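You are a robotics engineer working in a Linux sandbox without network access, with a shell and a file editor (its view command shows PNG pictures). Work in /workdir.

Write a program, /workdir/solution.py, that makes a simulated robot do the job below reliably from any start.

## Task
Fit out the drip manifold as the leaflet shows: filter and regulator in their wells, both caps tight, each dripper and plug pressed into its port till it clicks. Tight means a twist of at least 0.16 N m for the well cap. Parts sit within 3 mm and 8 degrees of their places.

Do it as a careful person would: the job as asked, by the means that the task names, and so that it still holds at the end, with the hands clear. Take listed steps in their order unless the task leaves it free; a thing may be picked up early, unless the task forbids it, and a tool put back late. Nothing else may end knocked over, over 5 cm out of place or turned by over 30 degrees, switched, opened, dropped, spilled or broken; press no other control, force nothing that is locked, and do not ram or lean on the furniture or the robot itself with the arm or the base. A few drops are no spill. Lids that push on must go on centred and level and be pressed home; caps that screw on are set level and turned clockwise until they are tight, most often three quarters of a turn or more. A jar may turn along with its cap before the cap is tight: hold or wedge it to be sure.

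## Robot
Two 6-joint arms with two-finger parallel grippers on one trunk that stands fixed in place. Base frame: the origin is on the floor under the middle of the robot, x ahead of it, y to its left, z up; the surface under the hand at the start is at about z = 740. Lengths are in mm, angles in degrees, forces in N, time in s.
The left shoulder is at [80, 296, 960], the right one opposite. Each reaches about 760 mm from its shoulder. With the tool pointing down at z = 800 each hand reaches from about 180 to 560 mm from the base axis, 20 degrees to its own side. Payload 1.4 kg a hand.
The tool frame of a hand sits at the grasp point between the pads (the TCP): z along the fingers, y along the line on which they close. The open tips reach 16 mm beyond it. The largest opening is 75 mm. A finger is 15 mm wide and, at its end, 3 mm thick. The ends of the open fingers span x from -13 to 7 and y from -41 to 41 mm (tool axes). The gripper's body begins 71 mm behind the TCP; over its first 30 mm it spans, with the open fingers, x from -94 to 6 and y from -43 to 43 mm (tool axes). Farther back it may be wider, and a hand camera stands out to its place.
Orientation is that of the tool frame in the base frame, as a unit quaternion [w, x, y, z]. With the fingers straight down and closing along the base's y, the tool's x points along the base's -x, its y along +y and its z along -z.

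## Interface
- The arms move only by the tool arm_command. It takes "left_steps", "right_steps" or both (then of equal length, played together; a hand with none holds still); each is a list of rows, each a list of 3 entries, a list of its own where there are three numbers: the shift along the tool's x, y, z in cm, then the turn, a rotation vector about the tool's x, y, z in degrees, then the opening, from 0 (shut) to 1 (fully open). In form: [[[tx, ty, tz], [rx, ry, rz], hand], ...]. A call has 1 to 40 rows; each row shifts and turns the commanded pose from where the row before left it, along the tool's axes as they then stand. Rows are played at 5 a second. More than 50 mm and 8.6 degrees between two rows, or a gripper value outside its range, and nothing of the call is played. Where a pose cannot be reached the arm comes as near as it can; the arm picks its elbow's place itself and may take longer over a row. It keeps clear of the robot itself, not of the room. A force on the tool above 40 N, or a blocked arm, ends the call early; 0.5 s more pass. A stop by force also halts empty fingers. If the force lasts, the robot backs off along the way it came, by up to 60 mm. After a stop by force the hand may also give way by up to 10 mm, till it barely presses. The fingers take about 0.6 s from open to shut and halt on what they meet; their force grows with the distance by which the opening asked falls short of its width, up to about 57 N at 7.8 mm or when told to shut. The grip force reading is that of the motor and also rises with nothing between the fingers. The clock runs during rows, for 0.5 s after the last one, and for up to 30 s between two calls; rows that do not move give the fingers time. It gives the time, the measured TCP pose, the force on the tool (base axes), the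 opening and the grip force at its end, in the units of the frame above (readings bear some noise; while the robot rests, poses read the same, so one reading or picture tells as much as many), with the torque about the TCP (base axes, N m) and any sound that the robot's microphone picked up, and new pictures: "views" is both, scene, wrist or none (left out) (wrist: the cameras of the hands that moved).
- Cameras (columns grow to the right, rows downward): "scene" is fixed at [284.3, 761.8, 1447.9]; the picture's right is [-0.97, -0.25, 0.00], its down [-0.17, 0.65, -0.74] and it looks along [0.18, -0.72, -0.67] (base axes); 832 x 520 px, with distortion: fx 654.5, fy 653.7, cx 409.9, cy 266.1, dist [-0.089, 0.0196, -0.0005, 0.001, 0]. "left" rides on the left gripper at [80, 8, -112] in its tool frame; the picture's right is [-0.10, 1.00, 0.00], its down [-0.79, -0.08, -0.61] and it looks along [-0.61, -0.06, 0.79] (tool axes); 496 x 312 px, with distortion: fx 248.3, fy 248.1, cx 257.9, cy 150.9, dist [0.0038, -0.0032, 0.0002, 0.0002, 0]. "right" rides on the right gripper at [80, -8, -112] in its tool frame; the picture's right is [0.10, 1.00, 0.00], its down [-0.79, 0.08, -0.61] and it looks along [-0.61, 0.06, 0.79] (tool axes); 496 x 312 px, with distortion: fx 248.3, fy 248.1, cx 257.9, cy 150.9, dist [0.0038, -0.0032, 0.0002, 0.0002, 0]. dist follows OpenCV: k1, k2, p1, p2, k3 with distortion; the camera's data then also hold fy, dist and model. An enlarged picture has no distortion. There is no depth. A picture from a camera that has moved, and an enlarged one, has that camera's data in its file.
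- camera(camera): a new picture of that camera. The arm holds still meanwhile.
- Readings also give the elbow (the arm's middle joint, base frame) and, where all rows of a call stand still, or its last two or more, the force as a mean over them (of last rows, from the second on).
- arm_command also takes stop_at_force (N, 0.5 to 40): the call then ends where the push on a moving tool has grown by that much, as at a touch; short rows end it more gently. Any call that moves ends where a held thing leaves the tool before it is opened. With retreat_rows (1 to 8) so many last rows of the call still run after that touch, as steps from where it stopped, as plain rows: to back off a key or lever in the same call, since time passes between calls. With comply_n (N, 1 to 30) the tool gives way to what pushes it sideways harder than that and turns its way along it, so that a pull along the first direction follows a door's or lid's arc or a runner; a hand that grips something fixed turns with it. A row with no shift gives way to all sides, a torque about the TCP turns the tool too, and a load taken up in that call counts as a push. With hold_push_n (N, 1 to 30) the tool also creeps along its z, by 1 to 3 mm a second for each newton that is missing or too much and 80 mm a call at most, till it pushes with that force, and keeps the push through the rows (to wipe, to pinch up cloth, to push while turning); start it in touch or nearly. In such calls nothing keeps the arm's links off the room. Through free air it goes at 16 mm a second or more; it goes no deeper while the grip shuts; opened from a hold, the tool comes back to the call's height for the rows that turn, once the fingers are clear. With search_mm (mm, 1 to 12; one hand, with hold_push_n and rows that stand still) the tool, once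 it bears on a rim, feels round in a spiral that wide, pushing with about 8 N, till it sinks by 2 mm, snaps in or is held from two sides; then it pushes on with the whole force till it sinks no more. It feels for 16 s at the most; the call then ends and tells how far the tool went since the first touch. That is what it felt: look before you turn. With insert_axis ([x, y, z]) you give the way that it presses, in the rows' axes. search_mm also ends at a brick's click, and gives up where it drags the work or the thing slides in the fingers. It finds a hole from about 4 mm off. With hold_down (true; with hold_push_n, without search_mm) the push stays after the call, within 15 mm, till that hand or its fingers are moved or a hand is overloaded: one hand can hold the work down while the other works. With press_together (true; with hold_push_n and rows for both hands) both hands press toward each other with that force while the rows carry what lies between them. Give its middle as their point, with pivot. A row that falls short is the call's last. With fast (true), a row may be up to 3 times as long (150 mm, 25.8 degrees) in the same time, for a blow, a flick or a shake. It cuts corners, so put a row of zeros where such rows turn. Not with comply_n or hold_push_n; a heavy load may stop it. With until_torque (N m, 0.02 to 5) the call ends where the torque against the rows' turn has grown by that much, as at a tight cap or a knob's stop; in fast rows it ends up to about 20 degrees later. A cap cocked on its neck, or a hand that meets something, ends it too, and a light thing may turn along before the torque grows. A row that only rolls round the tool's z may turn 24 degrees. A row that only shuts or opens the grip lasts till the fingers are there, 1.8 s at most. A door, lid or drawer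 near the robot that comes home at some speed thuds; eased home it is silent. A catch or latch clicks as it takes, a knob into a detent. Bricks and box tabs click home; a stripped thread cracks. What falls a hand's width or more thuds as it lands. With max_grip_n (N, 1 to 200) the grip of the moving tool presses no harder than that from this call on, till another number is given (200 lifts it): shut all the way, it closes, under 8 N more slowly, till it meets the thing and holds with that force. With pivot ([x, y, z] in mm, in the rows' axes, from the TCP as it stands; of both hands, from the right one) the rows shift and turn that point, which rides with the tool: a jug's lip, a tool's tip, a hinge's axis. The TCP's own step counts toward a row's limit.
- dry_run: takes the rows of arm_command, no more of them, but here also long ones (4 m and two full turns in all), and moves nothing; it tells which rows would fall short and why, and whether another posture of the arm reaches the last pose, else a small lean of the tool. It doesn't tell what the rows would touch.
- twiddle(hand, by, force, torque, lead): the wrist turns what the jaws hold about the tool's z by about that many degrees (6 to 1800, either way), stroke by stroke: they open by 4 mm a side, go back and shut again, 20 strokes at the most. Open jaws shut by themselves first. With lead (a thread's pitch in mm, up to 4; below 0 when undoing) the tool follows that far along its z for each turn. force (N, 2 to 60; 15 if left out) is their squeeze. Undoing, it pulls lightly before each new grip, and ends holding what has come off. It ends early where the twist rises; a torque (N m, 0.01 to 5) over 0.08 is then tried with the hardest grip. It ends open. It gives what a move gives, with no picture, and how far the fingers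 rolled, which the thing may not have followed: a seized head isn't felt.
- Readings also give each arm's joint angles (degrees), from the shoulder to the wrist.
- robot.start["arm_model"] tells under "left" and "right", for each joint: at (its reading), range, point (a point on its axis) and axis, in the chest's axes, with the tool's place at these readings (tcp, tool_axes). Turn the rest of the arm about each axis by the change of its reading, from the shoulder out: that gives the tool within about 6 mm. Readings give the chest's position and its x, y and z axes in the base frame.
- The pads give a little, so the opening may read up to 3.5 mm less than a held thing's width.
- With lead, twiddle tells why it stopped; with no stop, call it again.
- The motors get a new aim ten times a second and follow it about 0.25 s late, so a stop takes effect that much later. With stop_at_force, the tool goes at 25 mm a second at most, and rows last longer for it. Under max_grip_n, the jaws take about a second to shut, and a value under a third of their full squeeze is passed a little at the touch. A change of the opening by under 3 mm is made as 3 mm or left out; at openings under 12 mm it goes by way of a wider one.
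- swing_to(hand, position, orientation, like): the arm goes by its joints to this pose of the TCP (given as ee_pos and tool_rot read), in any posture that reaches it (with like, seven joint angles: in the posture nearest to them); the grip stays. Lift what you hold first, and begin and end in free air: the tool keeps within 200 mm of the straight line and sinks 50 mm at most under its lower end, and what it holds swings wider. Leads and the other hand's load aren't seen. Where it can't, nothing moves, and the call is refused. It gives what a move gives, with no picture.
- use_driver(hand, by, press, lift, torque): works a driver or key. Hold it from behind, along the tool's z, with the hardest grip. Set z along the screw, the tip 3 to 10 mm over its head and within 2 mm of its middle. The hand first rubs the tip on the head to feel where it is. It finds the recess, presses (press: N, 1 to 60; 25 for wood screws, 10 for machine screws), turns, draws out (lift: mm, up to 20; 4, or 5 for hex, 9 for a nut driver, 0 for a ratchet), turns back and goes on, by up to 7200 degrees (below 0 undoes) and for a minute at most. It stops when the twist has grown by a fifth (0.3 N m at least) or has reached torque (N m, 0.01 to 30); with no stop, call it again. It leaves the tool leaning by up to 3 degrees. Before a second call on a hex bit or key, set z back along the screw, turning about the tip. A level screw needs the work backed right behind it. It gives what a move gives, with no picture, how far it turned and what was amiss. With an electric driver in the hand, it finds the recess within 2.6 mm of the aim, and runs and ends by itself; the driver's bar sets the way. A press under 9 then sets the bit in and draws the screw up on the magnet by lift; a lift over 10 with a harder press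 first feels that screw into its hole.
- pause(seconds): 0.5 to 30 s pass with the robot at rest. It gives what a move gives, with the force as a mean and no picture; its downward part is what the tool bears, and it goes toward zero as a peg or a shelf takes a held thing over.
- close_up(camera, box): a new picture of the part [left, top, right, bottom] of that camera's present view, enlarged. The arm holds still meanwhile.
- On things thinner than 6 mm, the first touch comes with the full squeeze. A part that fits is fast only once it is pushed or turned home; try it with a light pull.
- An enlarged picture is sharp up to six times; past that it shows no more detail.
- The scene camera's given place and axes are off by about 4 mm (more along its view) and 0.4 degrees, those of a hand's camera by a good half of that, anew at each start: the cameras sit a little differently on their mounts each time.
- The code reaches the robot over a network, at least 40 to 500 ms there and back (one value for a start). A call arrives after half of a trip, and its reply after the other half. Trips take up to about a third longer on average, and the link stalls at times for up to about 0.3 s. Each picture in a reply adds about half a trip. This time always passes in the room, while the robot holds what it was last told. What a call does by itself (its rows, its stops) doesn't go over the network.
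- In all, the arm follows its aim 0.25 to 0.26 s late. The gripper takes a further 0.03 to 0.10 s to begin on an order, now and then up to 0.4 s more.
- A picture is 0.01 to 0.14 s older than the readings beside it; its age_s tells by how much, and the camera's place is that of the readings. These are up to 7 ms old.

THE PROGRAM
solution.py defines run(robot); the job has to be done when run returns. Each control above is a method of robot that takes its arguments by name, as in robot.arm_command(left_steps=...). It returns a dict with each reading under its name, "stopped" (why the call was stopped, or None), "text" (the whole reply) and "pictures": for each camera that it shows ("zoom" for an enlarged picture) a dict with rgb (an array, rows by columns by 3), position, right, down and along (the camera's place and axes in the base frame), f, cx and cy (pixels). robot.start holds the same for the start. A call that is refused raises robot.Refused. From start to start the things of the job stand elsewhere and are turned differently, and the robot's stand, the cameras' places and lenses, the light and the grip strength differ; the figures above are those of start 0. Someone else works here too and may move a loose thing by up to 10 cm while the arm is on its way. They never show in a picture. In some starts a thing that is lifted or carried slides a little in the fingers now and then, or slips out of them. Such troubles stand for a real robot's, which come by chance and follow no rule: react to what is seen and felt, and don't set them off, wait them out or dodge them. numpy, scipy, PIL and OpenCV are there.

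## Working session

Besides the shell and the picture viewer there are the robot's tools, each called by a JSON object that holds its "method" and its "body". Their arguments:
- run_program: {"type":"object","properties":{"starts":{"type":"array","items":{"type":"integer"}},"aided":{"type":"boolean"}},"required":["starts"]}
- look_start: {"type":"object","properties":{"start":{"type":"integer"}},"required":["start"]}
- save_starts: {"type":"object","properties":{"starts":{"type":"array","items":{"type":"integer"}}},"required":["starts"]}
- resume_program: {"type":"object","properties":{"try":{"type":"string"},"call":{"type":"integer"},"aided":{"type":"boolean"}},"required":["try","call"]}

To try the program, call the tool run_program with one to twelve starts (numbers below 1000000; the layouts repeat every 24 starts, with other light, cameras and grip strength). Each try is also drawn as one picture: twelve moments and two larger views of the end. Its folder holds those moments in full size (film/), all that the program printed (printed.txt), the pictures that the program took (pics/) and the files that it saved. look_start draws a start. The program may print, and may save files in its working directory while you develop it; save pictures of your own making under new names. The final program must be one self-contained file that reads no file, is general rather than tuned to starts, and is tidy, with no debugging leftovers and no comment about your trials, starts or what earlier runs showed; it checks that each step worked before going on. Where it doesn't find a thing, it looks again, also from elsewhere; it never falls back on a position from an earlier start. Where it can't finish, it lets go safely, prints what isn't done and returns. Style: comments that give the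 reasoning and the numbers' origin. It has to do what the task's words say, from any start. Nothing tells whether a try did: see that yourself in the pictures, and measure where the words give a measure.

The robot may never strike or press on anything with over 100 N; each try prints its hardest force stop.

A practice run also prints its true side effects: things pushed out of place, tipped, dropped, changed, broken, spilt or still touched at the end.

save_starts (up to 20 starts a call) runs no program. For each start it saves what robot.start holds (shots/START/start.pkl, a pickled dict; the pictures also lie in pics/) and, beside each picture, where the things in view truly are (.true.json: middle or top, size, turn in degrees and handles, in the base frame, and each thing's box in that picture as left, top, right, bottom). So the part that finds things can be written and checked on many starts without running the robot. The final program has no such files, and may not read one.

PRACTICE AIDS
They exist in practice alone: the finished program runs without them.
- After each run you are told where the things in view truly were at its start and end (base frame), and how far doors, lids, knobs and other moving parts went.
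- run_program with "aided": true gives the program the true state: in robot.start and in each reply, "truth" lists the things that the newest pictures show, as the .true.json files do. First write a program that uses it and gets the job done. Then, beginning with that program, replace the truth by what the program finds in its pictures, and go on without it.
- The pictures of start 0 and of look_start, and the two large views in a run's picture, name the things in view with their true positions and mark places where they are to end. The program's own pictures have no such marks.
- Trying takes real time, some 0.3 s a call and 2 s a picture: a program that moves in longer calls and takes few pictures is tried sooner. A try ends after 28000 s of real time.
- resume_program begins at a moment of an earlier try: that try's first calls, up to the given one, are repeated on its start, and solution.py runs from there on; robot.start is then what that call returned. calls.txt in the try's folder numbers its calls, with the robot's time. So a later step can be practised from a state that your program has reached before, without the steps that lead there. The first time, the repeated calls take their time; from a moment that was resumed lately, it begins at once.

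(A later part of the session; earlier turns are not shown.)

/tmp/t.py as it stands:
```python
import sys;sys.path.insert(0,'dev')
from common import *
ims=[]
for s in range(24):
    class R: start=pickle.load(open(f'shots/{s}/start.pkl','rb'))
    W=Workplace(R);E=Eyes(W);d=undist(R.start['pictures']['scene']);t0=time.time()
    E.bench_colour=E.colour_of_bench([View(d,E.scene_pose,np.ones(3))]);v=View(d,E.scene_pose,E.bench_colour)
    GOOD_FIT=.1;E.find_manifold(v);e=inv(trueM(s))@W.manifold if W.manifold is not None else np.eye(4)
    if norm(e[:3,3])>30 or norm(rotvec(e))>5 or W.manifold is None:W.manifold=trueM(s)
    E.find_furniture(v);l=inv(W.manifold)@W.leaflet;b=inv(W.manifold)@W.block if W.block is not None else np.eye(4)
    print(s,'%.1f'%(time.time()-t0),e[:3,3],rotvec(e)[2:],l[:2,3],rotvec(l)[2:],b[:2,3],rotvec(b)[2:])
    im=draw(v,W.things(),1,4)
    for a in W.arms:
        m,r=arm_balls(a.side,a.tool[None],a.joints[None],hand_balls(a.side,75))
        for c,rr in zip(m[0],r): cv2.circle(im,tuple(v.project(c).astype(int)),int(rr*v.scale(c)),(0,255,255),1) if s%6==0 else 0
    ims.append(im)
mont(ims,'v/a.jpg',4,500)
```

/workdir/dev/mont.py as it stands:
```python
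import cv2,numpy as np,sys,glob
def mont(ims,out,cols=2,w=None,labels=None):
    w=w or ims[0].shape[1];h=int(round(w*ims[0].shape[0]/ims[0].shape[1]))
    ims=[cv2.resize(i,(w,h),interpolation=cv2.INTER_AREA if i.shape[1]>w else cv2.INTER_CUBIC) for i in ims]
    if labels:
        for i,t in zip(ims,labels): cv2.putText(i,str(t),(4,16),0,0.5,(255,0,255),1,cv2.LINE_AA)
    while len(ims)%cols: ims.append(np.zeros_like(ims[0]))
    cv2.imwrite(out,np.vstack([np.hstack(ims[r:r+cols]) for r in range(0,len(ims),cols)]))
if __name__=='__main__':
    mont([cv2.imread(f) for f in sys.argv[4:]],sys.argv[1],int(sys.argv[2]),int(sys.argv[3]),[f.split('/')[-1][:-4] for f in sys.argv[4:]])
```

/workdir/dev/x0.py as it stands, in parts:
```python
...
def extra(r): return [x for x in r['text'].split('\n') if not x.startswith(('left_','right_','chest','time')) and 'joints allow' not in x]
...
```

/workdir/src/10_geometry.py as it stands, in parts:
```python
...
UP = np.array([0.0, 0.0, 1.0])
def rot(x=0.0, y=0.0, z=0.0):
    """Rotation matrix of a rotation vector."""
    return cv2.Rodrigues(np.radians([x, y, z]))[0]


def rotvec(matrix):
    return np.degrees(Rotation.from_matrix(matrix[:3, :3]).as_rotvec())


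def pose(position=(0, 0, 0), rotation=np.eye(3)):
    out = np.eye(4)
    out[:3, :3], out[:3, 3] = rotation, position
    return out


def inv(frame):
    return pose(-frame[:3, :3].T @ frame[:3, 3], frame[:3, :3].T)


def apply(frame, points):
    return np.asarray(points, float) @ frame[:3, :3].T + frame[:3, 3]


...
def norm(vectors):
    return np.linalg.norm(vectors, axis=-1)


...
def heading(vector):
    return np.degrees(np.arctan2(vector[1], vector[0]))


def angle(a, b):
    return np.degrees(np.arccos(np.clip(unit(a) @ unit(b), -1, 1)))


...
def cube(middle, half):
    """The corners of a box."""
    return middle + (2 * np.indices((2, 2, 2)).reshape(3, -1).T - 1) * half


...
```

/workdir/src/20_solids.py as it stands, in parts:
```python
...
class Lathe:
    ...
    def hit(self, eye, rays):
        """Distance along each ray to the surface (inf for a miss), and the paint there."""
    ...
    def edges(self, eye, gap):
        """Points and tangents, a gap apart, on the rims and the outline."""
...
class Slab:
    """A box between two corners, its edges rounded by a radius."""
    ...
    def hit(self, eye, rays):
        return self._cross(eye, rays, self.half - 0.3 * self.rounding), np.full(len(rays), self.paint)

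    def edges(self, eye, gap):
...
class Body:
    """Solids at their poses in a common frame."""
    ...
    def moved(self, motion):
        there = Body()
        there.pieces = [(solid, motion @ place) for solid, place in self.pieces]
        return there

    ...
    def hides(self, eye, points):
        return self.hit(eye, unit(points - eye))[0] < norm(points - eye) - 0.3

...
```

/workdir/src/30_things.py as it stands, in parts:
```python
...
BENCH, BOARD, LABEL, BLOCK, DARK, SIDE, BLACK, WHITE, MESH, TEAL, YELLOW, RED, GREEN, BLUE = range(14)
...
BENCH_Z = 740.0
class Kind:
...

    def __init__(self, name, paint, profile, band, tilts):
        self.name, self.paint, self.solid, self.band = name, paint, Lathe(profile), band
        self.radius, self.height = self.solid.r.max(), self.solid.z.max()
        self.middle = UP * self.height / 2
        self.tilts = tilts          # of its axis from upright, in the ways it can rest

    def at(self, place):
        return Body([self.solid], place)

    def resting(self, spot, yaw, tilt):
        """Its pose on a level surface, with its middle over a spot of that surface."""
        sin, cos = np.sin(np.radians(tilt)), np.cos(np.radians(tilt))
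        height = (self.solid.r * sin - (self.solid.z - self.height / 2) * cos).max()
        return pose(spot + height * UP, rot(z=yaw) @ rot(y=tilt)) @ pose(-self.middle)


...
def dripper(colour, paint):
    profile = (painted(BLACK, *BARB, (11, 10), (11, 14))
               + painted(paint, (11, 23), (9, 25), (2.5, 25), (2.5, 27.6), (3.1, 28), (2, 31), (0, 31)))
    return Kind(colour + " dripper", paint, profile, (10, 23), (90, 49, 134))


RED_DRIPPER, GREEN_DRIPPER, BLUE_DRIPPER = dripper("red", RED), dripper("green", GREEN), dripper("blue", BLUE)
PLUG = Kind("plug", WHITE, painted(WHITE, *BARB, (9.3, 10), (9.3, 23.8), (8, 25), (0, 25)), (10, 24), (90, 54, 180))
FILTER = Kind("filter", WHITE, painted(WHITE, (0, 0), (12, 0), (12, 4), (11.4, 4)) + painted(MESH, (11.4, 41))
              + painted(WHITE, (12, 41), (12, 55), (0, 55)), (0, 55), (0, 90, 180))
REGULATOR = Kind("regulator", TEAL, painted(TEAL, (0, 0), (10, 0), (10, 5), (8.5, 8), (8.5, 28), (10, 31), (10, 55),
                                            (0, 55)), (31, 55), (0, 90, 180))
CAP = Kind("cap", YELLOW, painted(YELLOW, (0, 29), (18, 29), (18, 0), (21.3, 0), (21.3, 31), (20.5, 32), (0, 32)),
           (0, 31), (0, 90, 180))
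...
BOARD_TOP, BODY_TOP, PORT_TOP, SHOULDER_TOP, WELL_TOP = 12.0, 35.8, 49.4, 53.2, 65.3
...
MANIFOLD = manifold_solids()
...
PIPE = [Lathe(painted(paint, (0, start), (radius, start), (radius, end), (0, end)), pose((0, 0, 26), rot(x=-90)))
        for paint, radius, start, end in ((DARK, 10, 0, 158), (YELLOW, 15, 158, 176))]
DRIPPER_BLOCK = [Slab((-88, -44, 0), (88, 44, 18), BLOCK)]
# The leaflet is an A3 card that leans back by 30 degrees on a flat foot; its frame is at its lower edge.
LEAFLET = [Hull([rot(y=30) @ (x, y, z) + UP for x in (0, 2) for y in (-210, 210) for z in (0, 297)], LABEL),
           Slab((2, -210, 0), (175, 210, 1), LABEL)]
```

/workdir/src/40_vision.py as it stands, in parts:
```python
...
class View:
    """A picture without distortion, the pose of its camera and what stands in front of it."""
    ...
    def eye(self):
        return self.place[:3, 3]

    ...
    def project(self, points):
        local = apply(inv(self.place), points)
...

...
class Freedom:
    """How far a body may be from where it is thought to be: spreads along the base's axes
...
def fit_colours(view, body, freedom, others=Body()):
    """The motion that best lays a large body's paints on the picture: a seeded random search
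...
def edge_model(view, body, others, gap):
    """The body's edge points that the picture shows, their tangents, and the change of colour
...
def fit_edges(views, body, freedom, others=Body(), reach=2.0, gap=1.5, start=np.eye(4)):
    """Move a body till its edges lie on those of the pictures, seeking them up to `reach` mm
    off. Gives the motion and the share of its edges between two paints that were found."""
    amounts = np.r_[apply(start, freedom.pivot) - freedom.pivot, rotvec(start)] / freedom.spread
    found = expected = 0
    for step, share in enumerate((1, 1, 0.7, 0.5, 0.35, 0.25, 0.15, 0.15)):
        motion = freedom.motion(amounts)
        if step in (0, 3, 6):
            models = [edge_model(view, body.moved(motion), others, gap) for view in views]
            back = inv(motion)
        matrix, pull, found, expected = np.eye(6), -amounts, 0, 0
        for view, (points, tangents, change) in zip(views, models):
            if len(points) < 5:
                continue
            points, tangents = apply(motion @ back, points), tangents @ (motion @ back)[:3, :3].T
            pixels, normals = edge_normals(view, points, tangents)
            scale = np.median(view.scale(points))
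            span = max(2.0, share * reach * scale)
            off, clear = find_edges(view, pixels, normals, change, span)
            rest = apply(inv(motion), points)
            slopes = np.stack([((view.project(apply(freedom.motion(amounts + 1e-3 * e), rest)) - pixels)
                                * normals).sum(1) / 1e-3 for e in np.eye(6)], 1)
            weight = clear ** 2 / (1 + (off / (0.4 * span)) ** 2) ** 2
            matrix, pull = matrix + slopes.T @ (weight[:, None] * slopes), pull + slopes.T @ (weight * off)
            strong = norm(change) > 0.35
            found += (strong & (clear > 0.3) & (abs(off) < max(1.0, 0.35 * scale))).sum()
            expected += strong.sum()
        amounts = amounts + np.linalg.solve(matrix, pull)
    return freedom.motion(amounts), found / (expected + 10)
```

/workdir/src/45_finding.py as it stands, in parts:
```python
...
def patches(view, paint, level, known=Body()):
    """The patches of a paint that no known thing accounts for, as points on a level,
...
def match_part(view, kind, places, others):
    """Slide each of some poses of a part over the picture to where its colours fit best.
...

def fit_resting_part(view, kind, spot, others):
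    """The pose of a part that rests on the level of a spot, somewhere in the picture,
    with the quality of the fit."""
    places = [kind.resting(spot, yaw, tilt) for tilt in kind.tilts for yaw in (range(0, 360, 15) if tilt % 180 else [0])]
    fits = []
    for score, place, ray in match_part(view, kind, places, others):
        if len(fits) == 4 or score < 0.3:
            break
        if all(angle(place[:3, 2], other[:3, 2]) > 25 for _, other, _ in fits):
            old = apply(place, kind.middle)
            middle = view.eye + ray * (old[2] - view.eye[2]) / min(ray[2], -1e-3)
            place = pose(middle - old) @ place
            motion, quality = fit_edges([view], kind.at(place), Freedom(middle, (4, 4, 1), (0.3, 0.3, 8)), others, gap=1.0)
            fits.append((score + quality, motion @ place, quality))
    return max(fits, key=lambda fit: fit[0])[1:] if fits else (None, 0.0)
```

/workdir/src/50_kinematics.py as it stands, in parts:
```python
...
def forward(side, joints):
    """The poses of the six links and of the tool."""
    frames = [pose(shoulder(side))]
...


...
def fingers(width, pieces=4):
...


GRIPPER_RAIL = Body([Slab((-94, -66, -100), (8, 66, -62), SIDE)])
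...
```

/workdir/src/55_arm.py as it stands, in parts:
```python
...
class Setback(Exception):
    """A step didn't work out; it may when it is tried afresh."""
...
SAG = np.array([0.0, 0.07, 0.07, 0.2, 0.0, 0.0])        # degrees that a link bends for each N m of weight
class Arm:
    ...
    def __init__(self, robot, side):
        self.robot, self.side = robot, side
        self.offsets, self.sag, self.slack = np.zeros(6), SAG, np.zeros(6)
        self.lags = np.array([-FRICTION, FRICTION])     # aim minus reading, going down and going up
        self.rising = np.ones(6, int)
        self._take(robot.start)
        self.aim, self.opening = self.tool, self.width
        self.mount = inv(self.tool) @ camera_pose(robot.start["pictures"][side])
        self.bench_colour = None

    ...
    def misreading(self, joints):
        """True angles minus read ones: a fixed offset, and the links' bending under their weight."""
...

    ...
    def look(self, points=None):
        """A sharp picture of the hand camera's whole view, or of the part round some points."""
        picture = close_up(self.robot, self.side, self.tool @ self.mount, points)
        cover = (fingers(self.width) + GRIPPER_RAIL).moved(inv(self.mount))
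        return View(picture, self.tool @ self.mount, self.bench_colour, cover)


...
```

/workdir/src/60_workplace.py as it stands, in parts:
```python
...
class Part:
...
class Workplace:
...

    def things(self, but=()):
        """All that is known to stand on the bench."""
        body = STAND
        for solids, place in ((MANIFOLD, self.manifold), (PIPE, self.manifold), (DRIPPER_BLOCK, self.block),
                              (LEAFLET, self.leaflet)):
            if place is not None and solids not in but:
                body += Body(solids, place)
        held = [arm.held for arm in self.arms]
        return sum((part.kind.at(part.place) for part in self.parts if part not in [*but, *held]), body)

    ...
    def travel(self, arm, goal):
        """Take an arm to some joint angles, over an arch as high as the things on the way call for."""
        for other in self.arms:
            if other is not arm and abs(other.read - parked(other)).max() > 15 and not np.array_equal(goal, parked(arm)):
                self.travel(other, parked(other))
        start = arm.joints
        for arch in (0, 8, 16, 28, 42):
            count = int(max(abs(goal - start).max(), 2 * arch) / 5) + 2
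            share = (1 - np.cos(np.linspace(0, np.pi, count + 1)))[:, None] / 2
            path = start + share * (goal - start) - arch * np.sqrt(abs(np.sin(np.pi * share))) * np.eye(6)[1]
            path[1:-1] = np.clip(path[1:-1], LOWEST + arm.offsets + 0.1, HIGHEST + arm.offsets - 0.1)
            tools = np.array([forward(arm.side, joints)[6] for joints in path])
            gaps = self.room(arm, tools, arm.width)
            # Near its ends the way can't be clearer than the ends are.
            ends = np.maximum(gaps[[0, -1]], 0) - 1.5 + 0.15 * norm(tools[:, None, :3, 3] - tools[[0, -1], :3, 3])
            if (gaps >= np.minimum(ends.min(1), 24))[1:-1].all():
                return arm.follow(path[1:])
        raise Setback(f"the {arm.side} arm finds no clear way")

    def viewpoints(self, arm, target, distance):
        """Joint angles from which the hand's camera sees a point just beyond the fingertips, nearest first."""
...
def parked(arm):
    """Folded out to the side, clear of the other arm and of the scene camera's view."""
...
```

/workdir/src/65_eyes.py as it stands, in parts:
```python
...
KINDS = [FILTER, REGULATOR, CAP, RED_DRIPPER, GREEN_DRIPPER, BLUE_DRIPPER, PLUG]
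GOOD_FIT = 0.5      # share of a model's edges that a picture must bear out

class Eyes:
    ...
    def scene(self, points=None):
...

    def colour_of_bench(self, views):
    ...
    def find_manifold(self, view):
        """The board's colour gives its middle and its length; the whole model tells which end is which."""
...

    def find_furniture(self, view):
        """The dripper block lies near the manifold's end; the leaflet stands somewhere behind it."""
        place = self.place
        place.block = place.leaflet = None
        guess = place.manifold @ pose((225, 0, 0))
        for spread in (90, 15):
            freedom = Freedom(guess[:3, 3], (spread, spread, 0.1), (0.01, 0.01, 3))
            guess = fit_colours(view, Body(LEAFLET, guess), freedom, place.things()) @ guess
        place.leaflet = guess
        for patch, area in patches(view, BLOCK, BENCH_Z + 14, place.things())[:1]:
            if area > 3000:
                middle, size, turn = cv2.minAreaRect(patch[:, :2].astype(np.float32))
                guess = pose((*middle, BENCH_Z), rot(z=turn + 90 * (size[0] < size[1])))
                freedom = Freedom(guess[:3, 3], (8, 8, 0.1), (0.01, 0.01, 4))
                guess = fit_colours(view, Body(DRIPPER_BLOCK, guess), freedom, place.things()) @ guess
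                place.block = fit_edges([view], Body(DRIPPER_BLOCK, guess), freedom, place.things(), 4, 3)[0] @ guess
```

```bash
cd /workdir && sed -i 's/^        self.bench_colour = None$/        self.bench_colour = np.ones(3)\n        self.held = self.grip = None                    # a part, and its pose in the tool frame/' src/55_arm.py; export OMP_NUM_THREADS=1 OPENBLAS_NUM_THREADS=1; python /tmp/t.py
```

```text
0 1.9 [-5.36  0.21  3.17] [-0.03] [210.27  17.62] [0.64] [  25.68 -283.6 ] [0.45]
1 1.8 [ 2.17  3.04 -0.06] [-0.03] [224.4   31.43] [-2.41] [   8.56 -280.83] [179.95]
2 1.6 [1.54 0.79 0.5 ] [0.25] [ 197.84 -112.43] [-8.74] [0. 0.] [0.]
3 1.8 [-2.72  1.79 -3.06] [0.24] [184.98 -47.  ] [-0.1] [  -43.88 -1616.26] [103.65]
4 1.8 [3.   1.1  3.29] [0.3] [242.13 111.3 ] [4.77] [  10.94 -283.7 ] [-179.93]
5 1.8 [7.55 2.67 4.23] [0.09] [201.94 -82.89] [-2.96] [  10.39 -278.34] [-0.11]
6 1.9 [0. 0. 0.] [0.] [237.61  73.7 ] [-4.25] [  17.07 -284.07] [0.12]
7 1.7 [4.36 1.83 2.61] [0.31] [264.95  29.19] [-2.05] [ -114.31 -1716.01] [92.9]
8 1.6 [16.13  2.38  0.16] [-0.1] [201.24  94.2 ] [2.76] [   9.18 -280.13] [-0.06]
9 1.7 [-5.84 -1.85 -0.69] [-0.41] [228.96 -45.27] [-6.54] [  -59.69 -1620.55] [92.34]
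10 1.8 [-4.21 -5.51 -2.47] [-0.55] [186.97  67.29] [-4.92] [   8.66 -280.93] [179.78]
11 1.6 [ 1.38  5.61 -1.58] [0.15] [234.28 114.32] [-1.44] [0. 0.] [0.]
12 1.7 [-3.28 -4.65  3.35] [0.17] [ 228.6  -106.75] [2.19] [  13.59 -279.03] [179.69]
13 1.8 [-0.74 -4.49 11.87] [-0.01] [256.14 -95.72] [-2.22] [  62.28 -294.67] [0.01]
14 1.7 [6.2  8.37 3.65] [0.07] [243.21 120.68] [2.76] [  -61.03 -1651.22] [110.36]
15 1.8 [2.68 0.57 2.98] [-0.16] [183.17  77.4 ] [5.03] [  10.28 -278.79] [179.9]
16 1.5 [0.8  2.77 1.73] [0.14] [ 265.68 -107.34] [0.36] [0. 0.] [0.]
17 1.8 [-12.14  -0.71  -5.12] [-0.12] [226.44 -98.58] [-1.69] [  -51.93 -1629.91] [89.29]
18 1.8 [5.39 3.78 2.11] [0.16] [ 221.28 -113.79] [0.25] [  -98.94 -1554.89] [17.68]
19 1.8 [6.04 1.83 5.55] [0.13] [228.67  72.11] [3.27] [  60.39 -235.26] [153.84]
20 1.7 [-6.75  3.08 -0.73] [-0.32] [241.01 -45.61] [-7.87] [   9.65 -277.15] [-179.67]
21 1.7 [ -4.98 -12.19  -0.49] [0.15] [251.64  31.64] [-0.09] [   8.5  -279.73] [-0.41]
22 1.7 [ 5.35 -3.4   3.1 ] [0.04] [236.89  52.14] [-6.61] [  10.52 -281.97] [179.78]
23 1.8 [0.98 1.89 0.57] [0.24] [235.89 -73.72] [-8.19] [ -70.14 -267.29] [98.85]
```

View /workdir/v/a.jpg

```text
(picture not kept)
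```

```bash
cd /workdir && python - <<'E'
s=open('src/65_eyes.py').read()
s=s[:s.index('    def find_furniture')]+'''    def in_reach(self, point):
        """Whether a point is on the stretch of bench round the manifold that the arms can get at."""
        return (abs(apply(inv(self.place.manifold), point)[:2]) < WORK_ZONE).all()

    def find_leaflet(self, view):
        """It stands somewhere behind the manifold. The wall is as pale as it is, so the edges decide."""
        self.place.leaflet, fits = None, []
        guess, others = self.place.manifold @ pose((225, 0, 0)), self.place.things()
        freedom = Freedom(guess[:3, 3], (80, 80, 0.1), (0.01, 0.01, 5))
        guess = fit_colours(view, Body(LEAFLET, guess), freedom, others) @ guess
        for along in (0, -30, 30, -60, 60):
            start = guess @ pose((0, along, 0))
            motion, quality = fit_edges([view], Body(LEAFLET, start), freedom, others, reach=25, gap=5)
            fits.append((quality, motion @ start))
        self.place.leaflet = max(fits, key=lambda fit: fit[0])[1]

    def find_block(self, view):
        others = self.place.things(but=[DRIPPER_BLOCK])
        for patch, area in patches(view, BLOCK, BENCH_Z + 14, others):
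            if area > 4000 and self.in_reach(patch.mean(0)):
                middle, size, turn = cv2.minAreaRect(patch[:, :2].astype(np.float32))
                guess = pose((*middle, BENCH_Z), rot(z=turn + 90 * (size[0] < size[1])))
                freedom = Freedom(guess[:3, 3], (8, 8, 0.1), (0.01, 0.01, 4))
                start = fit_colours(view, Body(DRIPPER_BLOCK, guess), freedom, others)
                motion, quality = fit_edges([view], Body(DRIPPER_BLOCK, guess), freedom, others, 4, 3, start)
                if quality > GOOD_FIT or self.place.block is None:
                    self.place.block = motion @ guess

    def sight_manifold(self, view, freedom, others, rough=False):
        """Put a picture's camera where the manifold in it says that it is. Tells whether that worked."""
        body = Body(MANIFOLD, self.place.manifold)
        start = fit_colours(view, body + Body(PIPE, self.place.manifold), freedom) if rough else np.eye(4)
        motion, quality = fit_edges([view], body, freedom, others, 3, 2.5, start)
        if quality > GOOD_FIT:
            view.place = inv(motion) @ view.place
        return quality > GOOD_FIT

    def sight_from_postures(self, arm):
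        """Look at the manifold from postures that differ as much as can be, each with another opening.
        The fingers' outlines tell how the camera sits on the hand."""
        place = self.place
        targets = apply(place.manifold, [(0, -60, BODY_TOP), (0, 40, BODY_TOP)])
        choice = np.array([joints for target in targets for joints in place.viewpoints(arm, target, 290)])
        taken, views, states = [choice[abs(choice - arm.joints).max(1).argmin()]], [], []
        for _ in range(3):
            taken.append(choice[norm(choice[:, None] - taken).min(1).argmax()])
        for joints, width in zip(sorted(taken, key=lambda joints: joints[5]), (15, 75, 30, 60)):
            arm.opening = width
            place.travel(arm, joints)
            views.append(arm.look())
            states.append((arm.read - arm.slack, arm.tool, arm.width))
        arm.bench_colour = self.colour_of_bench(views)
        for view in views:
            view.rgb /= arm.bench_colour
        arm.mount = fit_mount(views, [width for _, _, width in states], arm.mount)
        for view, (read, tool, width) in zip(views, states):
            view.place, view.cover = tool @ arm.mount, arm.cover(width)
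            if self.sight_manifold(view, Freedom(tool[:3, 3], 8, 3), place.things(but=[MANIFOLD]), rough=True):
                self.sightings.append((arm, read, inv(place.manifold) @ view.place @ inv(arm.mount)))

    def calibrate(self):
        """Find the joints' offsets, the links' sag and the manifold's pose that agree with all sightings."""
        place = self.place
        level = pose((*place.manifold[:2, 3], BENCH_Z), rot(z=heading(place.manifold[:, 0])))
        freedom = Freedom(level[:3, 3], (6, 6, 0.5), (0.05, 0.05, 0.5))

        def misfit(unknowns):
            for arm, own in zip(place.arms, unknowns[6:].reshape(2, 2, 6)):
                arm.offsets, arm.sag = own[0] * (1, 2, 2, 2.5, 1.5, 3.5), SAG * (1 + 0.6 * own[1])
            misses = [inv(freedom.motion(unknowns[:6]) @ level @ seen) @ forward(arm.side, read + arm.misreading(read))[6]
                      for arm, read, seen in self.sightings]
            # The play in the joints leaves about 0.7 mm and 0.25 degrees unexplained.
            return np.r_[np.ravel([(miss[:3, 3] / 0.7, rotvec(miss) / 0.25) for miss in misses]), unknowns]

        best = least_squares(misfit, np.zeros(30), loss="soft_l1", f_scale=2, max_nfev=12).x
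        misfit(best)
        shift = freedom.motion(best[:6]) @ level @ inv(place.manifold)
        self.scene_pose = shift @ self.scene_pose
        place.shift(shift)

    def spot_parts(self, view, close_up_of, kinds=KINDS):
        """Add the parts that a picture shows and that aren't known yet. Each patch of a part's
        colour and about its size is checked in an enlarged picture."""
        place = self.place
        for paint in {kind.paint for kind in kinds}:
            for patch, area in patches(view, paint, BENCH_Z + 12, place.things())[:8]:
                spot, fits = patch.mean(0), []
                likely = [kind for kind in KINDS if kind.paint == paint and 0.6 < area / kind.radius ** 2 < 14
                          and sum(part.kind is kind for part in place.parts) < kind.count]
                if not likely or not self.in_reach(spot) or place.things().hides(view.eye, spot[None] - 4 * UP)[0]:
                    continue
                near = close_up_of(cube(spot, max(kind.height for kind in likely)))
                for kind in likely:
                    fits.append((*fit_resting_part(near, kind, spot, place.things()), kind))
                found, quality, kind = max(fits, key=lambda fit: fit[1])
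                if quality > GOOD_FIT:
                    place.parts.append(Part(kind, found))

    def survey(self, kinds=KINDS):
        """Look over the bench with the scene camera, a quarter at a time."""
        for arm in self.place.arms:
            self.place.travel(arm, parked(arm))
        for corner in cube(0, np.r_[WORK_ZONE, 0])[::2]:
            view = self.scene(apply(self.place.manifold, cube(0.45 * corner + 25 * UP, 0.55 * abs(corner) + 25 * UP)))
            self.spot_parts(view, self.scene, kinds)

    def get_bearings(self):
        place = self.place
        for arm in place.arms:
            place.travel(arm, parked(arm))
        view = self.scene()
        self.bench_colour = self.colour_of_bench([view])
        view.rgb /= self.bench_colour
        self.find_manifold(view)
        if place.manifold is None:
            raise Setback("the manifold is nowhere to be seen")
        # The manifold lies flat on the bench, so whatever else the fit says is the camera's error.
        level = pose((*place.manifold[:2, 3], BENCH_Z), rot(z=heading(place.manifold[:, 0])))
        self.scene_pose, place.manifold = level @ inv(place.manifold) @ self.scene_pose, level
        near = self.scene(apply(level, cube(30 * UP, np.array([85, 195, 35]))))
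        self.sight_manifold(near, Freedom(level[:3, 3], 4, 0.4), place.things(but=[MANIFOLD]))
        self.scene_pose = view.place = near.place
        self.find_leaflet(view)
        self.find_block(view)
        self.survey()
        for arm in place.arms:
            self.sight_from_postures(arm)
        self.calibrate()


def fit_mount(views, widths, mount):
    """The camera's pose in the tool frame. To fit one motion to pictures of different openings,
    each picture gets its own pair of fingers."""
    for view in views:
        view.place, view.cover = mount, GRIPPER_RAIL.moved(inv(mount))
    motion = fit_edges(views, [fingers(width, 3) for width in widths], Freedom(np.zeros(3), 3, 0.05), reach=4, gap=1)[0]
    return inv(motion) @ mount


'''
s=s.replace("GOOD_FIT = 0.5 ","WORK_ZONE = np.array([370, 580])    # half the size of the bench that is searched, in the manifold's frame\nGOOD_FIT = 0.5 ")
open('src/65_eyes.py','w').write(s)

s=open('src/40_vision.py').read()
s=s.replace('''            models = [edge_model(view, body.moved(motion), others, gap) for view in views]''','''            models = [edge_model(view, each.moved(motion), others, gap) for view, each in zip(views, bodies)]''')
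s=s.replace('''    found = expected = 0
    for step''','''    bodies, found, expected = body if isinstance(body, list) else [body] * len(views), 0, 0
    for step''')
open('src/40_vision.py','w').write(s)

s=open('src/55_arm.py').read()
s=s.replace('''        cover = (fingers(self.width) + GRIPPER_RAIL).moved(inv(self.mount))
        return View(picture, self.tool @ self.mount, self.bench_colour, cover)
''','''        return View(picture, self.tool @ self.mount, self.bench_colour, self.cover(self.width))

    def cover(self, width):
        """What of the hand is in its camera's view, in the camera's frame."""
        return (fingers(width) + GRIPPER_RAIL).moved(inv(self.mount))
''')
open('src/55_arm.py','w').write(s)

s=open('src/60_workplace.py').read()
s=s.replace('''    def things(self''','''    def shift(self, motion):
        self.manifold, self.block, self.leaflet = (
            None if place is None else motion @ place for place in (self.manifold, self.block, self.leaflet))
        for part in self.parts:
            part.place = motion @ part.place

    def things(self''')
s=s.replace('''        start = arm.joints
''','''        start = arm.joints
        if abs(goal - start).max() < 2.5 and np.array_equal(goal, parked(arm)):
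            return
''')
open('src/60_workplace.py','w').write(s)

s=open('src/30_things.py').read()
s=s.replace("def __init__(self, name, paint, profile, band, tilts):\n        self.name, self.paint, self.solid, self.band = name, paint,","def __init__(self, name, count, paint, profile, band, tilts):\n        self.name, self.count, self.paint, self.solid, self.band = name, count, paint,")
s=s.replace('" dripper", paint','" dripper", 2, paint').replace('"plug", W','"plug", 2, W').replace('"filter", W','"filter", 1, W').replace('"regulator", T','"regulator", 1, T').replace('"cap", Y','"cap", 2, Y')
open('src/30_things.py','w').write(s)

s=open('src/45_finding.py').read()
s=s[:s.index('def fit_resting_part')]+'''def fit_resting_part(view, kind, near, others):
    """The pose of a part that rests near a point, on the bench or on one of the other things,
    with the quality of the fit."""
    places = [kind.resting(np.r_[near[:2], BENCH_Z], yaw, tilt)
              for tilt in kind.tilts for yaw in (range(0, 360, 15) if tilt % 180 else [0])]
    tried, fits = [], [(0, None, 0.0)]
    for score, place, ray in match_part(view, kind, places, others):
        if len(tried) == 4 or score < 0.3:
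            break
        if any(angle(place[:3, 2], axis) < 25 for axis in tried):
            continue
        tried.append(place[:3, 2])
        old = apply(place, kind.middle)
        for level in (0, BOARD_TOP, BLOCK_TOP, BODY_TOP):
            middle = view.eye + ray * (old[2] + level - view.eye[2]) / min(ray[2], -1e-3)
            if level and abs(middle[2] - others.hit(middle, -UP[None])[0][0] - BENCH_Z - level) > 2:
                continue
            start = pose(middle - old) @ place
            motion, quality = fit_edges([view], kind.at(start), Freedom(middle, (4, 4, 0.7), (0.3, 0.3, 8)), others, gap=1)
            fits.append((score + quality, motion @ start, quality))
    return max(fits, key=lambda fit: fit[0])[1:]


'''
open('src/45_finding.py','w').write(s)
s=open('src/30_things.py').read()
s=s.replace("DRIPPER_BLOCK = [Slab((-88, -44, 0), (88, 44, 18), BLOCK)]","BLOCK_TOP = 18.0\nDRIPPER_BLOCK = [Slab((-88, -44, 0), (88, 44, BLOCK_TOP), BLOCK)]")
open('src/30_things.py','w').write(s)
E
cat > dev/probe.py <<'E'
# ---- development probe: logs and overlays
import time as _t, os as _os
_N=[0];_ROBOT=[None];_TRUTH={};_NOW=[0.]
def _draw(v,B,gap=1.):
    im=np.clip(v.rgb[:,:,::-1]*[118,135,145],0,255).astype(np.uint8).copy()
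    if B.pieces:
        for u in v.project(B.edges(v.eye,gap)[0]):
            if abs(u).max()<3000: cv2.circle(im,tuple((u*16).astype(int)),8,(0,255,0),-1,cv2.LINE_AA,4)
    return im
def shot(v,B,tag,gap=1.):
    _N[0]+=1;cv2.imwrite('o%03d_%s.jpg'%(_N[0],tag.replace(' ','_')),_draw(v,B,gap));return 'o%03d'%_N[0]
def log(*a): print('%6.1f #%d'%(_NOW[0],_CALLS[0]),*a,file=_LOG,flush=True)
_LOG=None;_CALLS=[0]
_KEY={'red dripper':'red dripper','green dripper':'green dripper','blue dripper':'blue dripper','plug':'blanking plug','filter':'mesh filter','regulator':'pressure regulator','cap':'well cap'}
def truth_of(kind,place):
    if place is None: return ''
    m=apply(place,kind.middle);T=[t for t in _TRUTH.get('t') or [] if t['name']==_KEY[kind.name]]
    s='at %s yaw %.0f tilt %.1f'%(m.round(1),heading(place[:,2]),angle(place[:3,2],UP))
    if T:
        t=min(T,key=lambda t:norm(t['centre']-m));s+=' | TRUE err %s yaw %s tilt %s'%((m-t['centre']).round(1),t['yaw'],t['tilt'])
    return s
class _Spy:
    def __init__(s,r): s._r=r;s.start=r.start;s.Refused=r.Refused
    def __getattr__(s,n):
        def f(**k):
            r=getattr(s._r,n)(**k);_CALLS[0]+=1;_NOW[0]=r.get('time',_NOW[0])
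            if r.get('truth'):_TRUTH['t']=r['truth']
            if n!='close_up':
                e=[x for x in extra(r) if x and not x.startswith('truth')]
                if e or r['stopped']: log('   <',n,r['stopped'] or '',e)
            return r
        return f
def spy(robot):
    global _LOG
    _LOG=open('log.txt','w');return _Spy(robot)
_frp=fit_resting_part
def fit_resting_part(view,kind,near,others,*a,**k):
    p,q=_frp(view,kind,near,others,*a,**k)
    log('rest',kind.name,'q %.2f'%q,truth_of(kind,p),shot(view,kind.at(p) if p is not None else Body(),'rest_%s_%.2f'%(kind.name,q)))
    return p,q
_sm=Eyes.sight_manifold
def _sight(s,view,freedom,others,*a,**k):
    p0=view.place;ok=_sm(s,view,freedom,others,*a,**k);m=view.place@inv(p0)
    log('sight',ok,'q %.2f'%_Q[0],apply(m,freedom.pivot)-freedom.pivot,rotvec(m),shot(view,s.place.things(),'man_%.2f'%_Q[0],2.5));return ok
Eyes.sight_manifold=_sight
_fe=fit_edges;_Q=[0]
def fit_edges(*a,**k):
    r=_fe(*a,**k);_Q[0]=r[1];return r
E
cat > dev/x3.py <<'E'
_fm=fit_mount;_D=[]
def fit_mount(views,widths,mount):
    m=_fm(views,widths,mount);log('mount',m[:3,3]-mount[:3,3],_Q[0])
    _D.append([dict(rgb=np.clip(v.rgb*128,0,255).astype(np.uint8),f=v.f,cx=v.centre[0],cy=v.centre[1],w=w,mount=mount) for v,w in zip(views,widths)]);return m
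def run(robot):
    robot=spy(robot);W=Workplace(robot);E=Eyes(W);t0=_t.process_time()
    E.get_bearings()
    log('cpu',_t.process_time()-t0,'parts',len(W.parts),'manifold',W.manifold[:3,3],rotvec(W.manifold),'block',W.block[:3,3],'leaflet',apply(W.leaflet,[74,0,128]))
    for a in W.arms: log(a.offsets,a.sag)
    for a,read,seen in E.sightings:
        m=inv(W.manifold@seen)@forward(a.side,read+a.misreading(read))[6];log('res',m[:3,3],rotvec(m))
    v=E.scene(apply(W.leaflet@pose(rotation=rot(y=30)),cube(np.array([0,0,148.]),np.array([1,215,152]))))
    src=v.project(apply(W.leaflet@pose(rotation=rot(y=30)),[[0,210,297],[0,-210,297],[0,-210,0],[0,210,0]]))
    cv2.imwrite('leaflet.jpg',cv2.warpPerspective(_draw(v,Body()),cv2.getPerspectiveTransform(np.float32(src),np.float32([[0,0],[840,0],[840,594],[0,594]])),(840,594)))
    for a in W.arms[::-1]:
      for p in W.parts:
        if (p.middle[1]>0)!=(a.side=='left'):continue
        V=W.viewpoints(a,p.middle,220)
        if not V: log('no view',p.middle);continue
        W.travel(a,V[0]);v=a.look(cube(p.middle,p.kind.height*.5+14));fit_resting_part(v,p.kind,p.middle,W.things([p]))
    pickle.dump(_D,open('fing.pkl','wb'))
E
python dev/build.py x0 probe x3
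```

```text
1247 lines
```

{"method": "run_program", "body": {"starts": [0], "aided": true}}

```text
start 0: the program ran to its end; ended at 154 s after 74 calls; force stops 0; side effects: none; picture: runs/010_start0/film.png
truly, at the start (base frame, mm): mesh filter middle [575.0, 145.0, 767.0], turned -97.0 degrees; pressure regulator middle [356.0, 163.0, 767.0], turned 32.0 degrees; well cap middle [468.0, 322.0, 756.0], turned -89.0 degrees; well cap middle [294.0, 281.0, 756.0], turned -178.0 degrees; red dripper middle [347.0, 9.0, 751.0], turned -76.0 degrees; blue dripper middle [361.0, 77.0, 751.0], turned 53.0 degrees; blanking plug middle [398.0, -41.0, 749.0], turned -164.0 degrees; green dripper middle [349.0, -55.0, 751.0], turned 92.0 degrees; green dripper middle [640.0, -232.0, 751.0], turned 83.0 degrees; blanking plug middle [534.0, -101.0, 749.0], turned 73.0 degrees; red dripper middle [543.0, -279.0, 751.0], turned 90.0 degrees; blue dripper middle [623.0, -17.0, 751.0], turned -165.0 degrees; dripper block middle [490.0, -180.0, 749.0], turned -90.0 degrees
truly, at the end (base frame, mm): mesh filter middle [575.0, 145.0, 767.0], turned -97.0 degrees; pressure regulator middle [356.0, 163.0, 767.0], turned 32.0 degrees; well cap middle [468.0, 322.0, 756.0], turned -89.0 degrees; well cap middle [294.0, 281.0, 756.0], turned -178.0 degrees; red dripper middle [347.0, 9.0, 751.0], turned -76.0 degrees; blue dripper middle [361.0, 77.0, 751.0], turned 53.0 degrees; blanking plug middle [398.0, -41.0, 749.0], turned -164.0 degrees; green dripper middle [349.0, -55.0, 751.0], turned 92.0 degrees; green dripper middle [640.0, -232.0, 751.0], turned 83.0 degrees; blanking plug middle [534.0, -101.0, 749.0], turned 73.0 degrees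; red dripper middle [543.0, -279.0, 751.0], turned 90.0 degrees; blue dripper middle [623.0, -17.0, 751.0], turned -165.0 degrees
```

```bash
cd /workdir && cat runs/010_start0/log.txt | tr -s ' ' | cut -c1-200
```

```text
 9.8 #4 sight True q 0.79 [0.39 0.25 0.93] [ 0.02 -0.14 0.06] o001
 9.8 #6 rest filter q 0.32 at [509.8 -82.3 751.9] yaw -45 tilt 90.0 | TRUE err [ -65.2 -227.3 -15.1] yaw -97.0 tilt 0 o002
 9.8 #7 rest filter q 0.24 at [ 514.8 -618.7 751.7] yaw -179 tilt 90.0 | TRUE err [ -60.2 -763.7 -15.3] yaw -97.0 tilt 0 o003
 9.8 #7 rest plug q 0.11 at [ 629.4 -370.8 749. ] yaw 180 tilt 54.0 | TRUE err [ 95.4 -269.8 -0. ] yaw 73.0 tilt 90 o004
 9.8 #8 rest filter q 0.44 at [748.8 -55.5 752. ] yaw 60 tilt 90.0 | TRUE err [ 173.8 -200.5 -15. ] yaw -97.0 tilt 0 o005
 9.8 #8 rest plug q 0.07 at [670.3 -43.3 749.3] yaw 105 tilt 90.0 | TRUE err [136.3 57.7 0.3] yaw 73.0 tilt 90 o006
 9.8 #9 rest filter q 0.12 at [508.4 -37.9 787.8] yaw -73 tilt 90.0 | TRUE err [ -66.6 -182.9 20.8] yaw -97.0 tilt 0 o007
 9.8 #9 rest plug q 0.18 at [669.3 -34.2 749.3] yaw -92 tilt 90.0 | TRUE err [135.3 66.8 0.3] yaw 73.0 tilt 90 o008
 9.8 #10 rest filter q 0.68 at [569.8 145.2 767.5] yaw 108 tilt 0.3 | TRUE err [-5.2 0.2 0.5] yaw -97.0 tilt 0 o009
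 9.8 #10 rest plug q 0.35 at [591. 105.8 749. ] yaw 174 tilt 54.0 | TRUE err [ 57. 206.8 -0. ] yaw 73.0 tilt 90 o010
 9.8 #11 rest regulator q 0.70 at [350.9 163.2 767.5] yaw -46 tilt 0.1 | TRUE err [-5.1 0.2 0.5] yaw 32.0 tilt 0 o011
 9.8 #12 rest red dripper q 0.89 at [ 537.2 -278. 750.9] yaw 90 tilt 90.0 | TRUE err [-5.8 1. -0.1] yaw 90.0 tilt 90 o012
 9.8 #13 rest red dripper q 0.93 at [341.3 9.7 750.9] yaw -76 tilt 90.0 | TRUE err [-5.7 0.7 -0.1] yaw -76.0 tilt 90 o013
 9.8 #14 rest green dripper q 0.91 at [ 633.9 -231.1 750.9] yaw 83 tilt 90.0 | TRUE err [-6.1 0.9 -0.1] yaw 83.0 tilt 90 o014
 9.8 #15 rest green dripper q 0.91 at [343.6 -54.5 750.8] yaw 92 tilt 90.0 | TRUE err [-5.4 0.5 -0.2] yaw 92.0 tilt 90 o015
 9.8 #16 rest blue dripper q 0.91 at [355.9 77.3 750.9] yaw 53 tilt 90.1 | TRUE err [-5.1 0.3 -0.1] yaw 53.0 tilt 90 o016
 9.8 #17 rest blue dripper q 0.85 at [617.3 -15.9 751. ] yaw -165 tilt 90.0 | TRUE err [-5.7 1.1 -0. ] yaw -165.0 tilt 90 o017
 9.8 #19 rest plug q 0.16 at [644.2 144. 749.3] yaw 90 tilt 90.0 | TRUE err [110.2 245. 0.3] yaw 73.0 tilt 90 o018
 9.8 #20 rest plug q 0.23 at [669.1 -35.1 749.3] yaw -92 tilt 90.0 | TRUE err [135.1 65.9 0.3] yaw 73.0 tilt 90 o019
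 9.8 #21 rest plug q 0.13 at [669.3 -34.9 749.3] yaw -91 tilt 90.0 | TRUE err [135.3 66.1 0.3] yaw 73.0 tilt 90 o020
 9.8 #22 rest plug q 0.15 at [668.8 -34.4 749.3] yaw -90 tilt 90.0 | TRUE err [134.8 66.6 0.3] yaw 73.0 tilt 90 o021
 9.8 #23 rest plug q 0.11 at [669.4 -44.5 749.3] yaw 89 tilt 90.0 | TRUE err [135.4 56.5 0.3] yaw 73.0 tilt 90 o022
 9.8 #24 rest cap q 0.56 at [462.5 322.4 755.7] yaw -67 tilt 179.7 | TRUE err [-5.5 0.4 -0.3] yaw -89.0 tilt 0 o023
 9.8 #25 rest cap q 0.54 at [288.9 280.9 755.9] yaw -85 tilt 179.6 | TRUE err [-5.1 -0.1 -0.1] yaw -178.0 tilt 0 o024
 9.8 #27 rest plug q 0.14 at [625.2 146.8 749. ] yaw 58 tilt 54.0 | TRUE err [ 91.2 247.8 -0. ] yaw 73.0 tilt 90 o025
 9.8 #28 rest plug q 0.10 at [ 625.1 -366.3 749. ] yaw -75 tilt 54.0 | TRUE err [ 91.1 -265.3 0. ] yaw 73.0 tilt 90 o026
 9.8 #29 rest plug q 0.08 at [667.7 -41.1 749.3] yaw 74 tilt 90.0 | TRUE err [133.7 59.9 0.3] yaw 73.0 tilt 90 o027
 9.8 #30 rest plug q 0.38 at [ 527.9 -103.1 749. ] yaw -136 tilt 54.0 | TRUE err [-6.1 -2.1 -0. ] yaw 73.0 tilt 90 o028
 9.8 #32 rest plug q 0.15 at [643.5 143.4 749.3] yaw 89 tilt 90.0 | TRUE err [109.5 244.4 0.3] yaw 73.0 tilt 90 o029
 9.8 #33 rest plug q 0.01 at [744.2 488.1 749.3] yaw 14 tilt 90.0 | TRUE err [210.2 589.1 0.3] yaw 73.0 tilt 90 o030
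 9.8 #34 rest plug q 0.13 at [460.1 381.4 749. ] yaw 166 tilt 54.0 | TRUE err [ 62.1 422.4 -0. ] yaw -164.0 tilt 90 o031
 67.2 #42 mount [0.26 0.23 2.41] 0.6088328075709779
 67.2 #42 sight True q 0.84 [-6.45 -5.31 4.69] [ 0.08 -0.02 -3.87] o032
 67.2 #42 sight True q 0.78 [-1.94 -4.72 7.03] [ 2.09 -2.69 -3.4 ] o033
 67.2 #42 sight True q 0.84 [ 1.44 -2.88 5.95] [ 1.62 -5.32 -3.3 ] o034
 67.2 #42 sight True q 0.91 [ -3.78 -11.84 3.11] [ 0.14 -0.4 -4.16] o035
 103.5 #52 mount [ 0.6 -0.81 1.47] 0.5632716049382716
 103.5 #52 sight True q 0.70 [-2.95 4.43 5.8 ] [-1.17 -1.65 0.6 ] o036
 103.5 #52 sight True q 0.83 [-2.78 5.49 7.84] [ 0.27 -0.92 0.15] o037
 103.5 #52 sight True q 0.76 [-1.72 3.58 5.51] [ 0.37 -0.89 0.25] o038
 103.5 #52 sight True q 0.84 [-3.51 0.94 3.21] [ 0.16 -1.71 -0.03] o039
 103.5 #52 cpu 32.983735101 parts 10 manifold [481.79 99.29 739.99] [-0.03 0.01 -0.56] block [ 489.34 -180.96 740.14] leaflet [760.24 170.09 867.92]
 103.5 #52 [-0.66 -0.73 -0.05 -1.63 0.33 4.59] [0. 0.09 0.07 0.22 0. 0. ]
 103.5 #52 [ 0.29 0.23 -0.82 -0.13 -0.85 0.32] [0. 0.03 0.06 0.22 0. 0. ]
 103.5 #52 res [ 0.94 -0.73 -0.19] [-0.02 -0.18 0.24]
 103.5 #52 res [ 0.35 -0.12 -0.66] [ 0.43 -0.12 -0.37]
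 103.5 #52 res [1.93 0.74 0.35] [ 0.45 -0.17 0.01]
 103.5 #52 res [ 1.9 -0.29 -0.53] [ 0.25 -0.18 0.09]
 103.5 #52 res [ 2.27 -0.93 -0.5 ] [-0.08 -0.8 0.21]
 103.5 #52 res [ 2.68 -0.11 0.47] [ 0.12 -0.47 -0.14]
 103.5 #52 res [-0.04 0.46 -0.19] [ 0.13 -0.24 0.17]
 103.5 #52 res [ 2.45 0.04 -0.34] [ 0.66 -0.34 -0.19]
 109.2 #55 rest red dripper q 0.91 at [ 544.5 -278.4 750.6] yaw 90 tilt 90.1 | TRUE err [ 1.5 0.6 -0.4] yaw 90.0 tilt 90 o040
 114.0 #57 rest green dripper q 0.91 at [ 639.3 -232.5 749.7] yaw 82 tilt 90.1 | TRUE err [-0.7 -0.5 -1.3] yaw 83.0 tilt 90 o041
 118.3 #59 rest green dripper q 0.89 at [351.2 -54.7 751.1] yaw 92 tilt 90.1 | TRUE err [2.2 0.3 0.1] yaw 92.0 tilt 90 o042
 122.5 #61 rest blue dripper q 0.85 at [621.9 -17.1 749.6] yaw -166 tilt 90.1 | TRUE err [-1.1 -0.1 -1.4] yaw -165.0 tilt 90 o043
 138.0 #64 rest filter q 0.58 at [577.8 148.1 766.7] yaw 14 tilt 0.4 | TRUE err [ 2.8 3.1 -0.3] yaw -97.0 tilt 0 o044
 142.0 #66 rest regulator q 0.91 at [358.6 165.9 767.5] yaw 1 tilt 0.1 | TRUE err [2.6 2.9 0.5] yaw 32.0 tilt 0 o045
 144.6 #68 rest red dripper q 0.93 at [347.1 11.7 751.1] yaw -77 tilt 90.0 | TRUE err [0.1 2.7 0.1] yaw -76.0 tilt 90 o046
 146.8 #70 rest blue dripper q 0.91 at [362.4 77.5 751.5] yaw 53 tilt 90.1 | TRUE err [1.4 0.5 0.5] yaw 53.0 tilt 90 o047
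 150.6 #72 rest cap q 0.68 at [472.5 319.7 753.9] yaw -48 tilt 180.0 | TRUE err [ 4.5 -2.3 -2.1] yaw -89.0 tilt 0 o048
 153.8 #74 rest cap q 0.93 at [299.3 283.2 754.4] yaw -44 tilt 180.0 | TRUE err [ 5.3 2.2 -1.6] yaw -178.0 tilt 0 o049
```

```bash
cd /workdir && rm -f v/a.jpg; R=runs/010_start0; python dev/mont.py v/a.jpg 4 480 $R/o00{1,2,3,5,9}* $R/o01{1,2,8,9}* $R/o02{3,8}* $R/o03{2,4}* $R/o04{4,8,9}*
```

```text
(no output)
```

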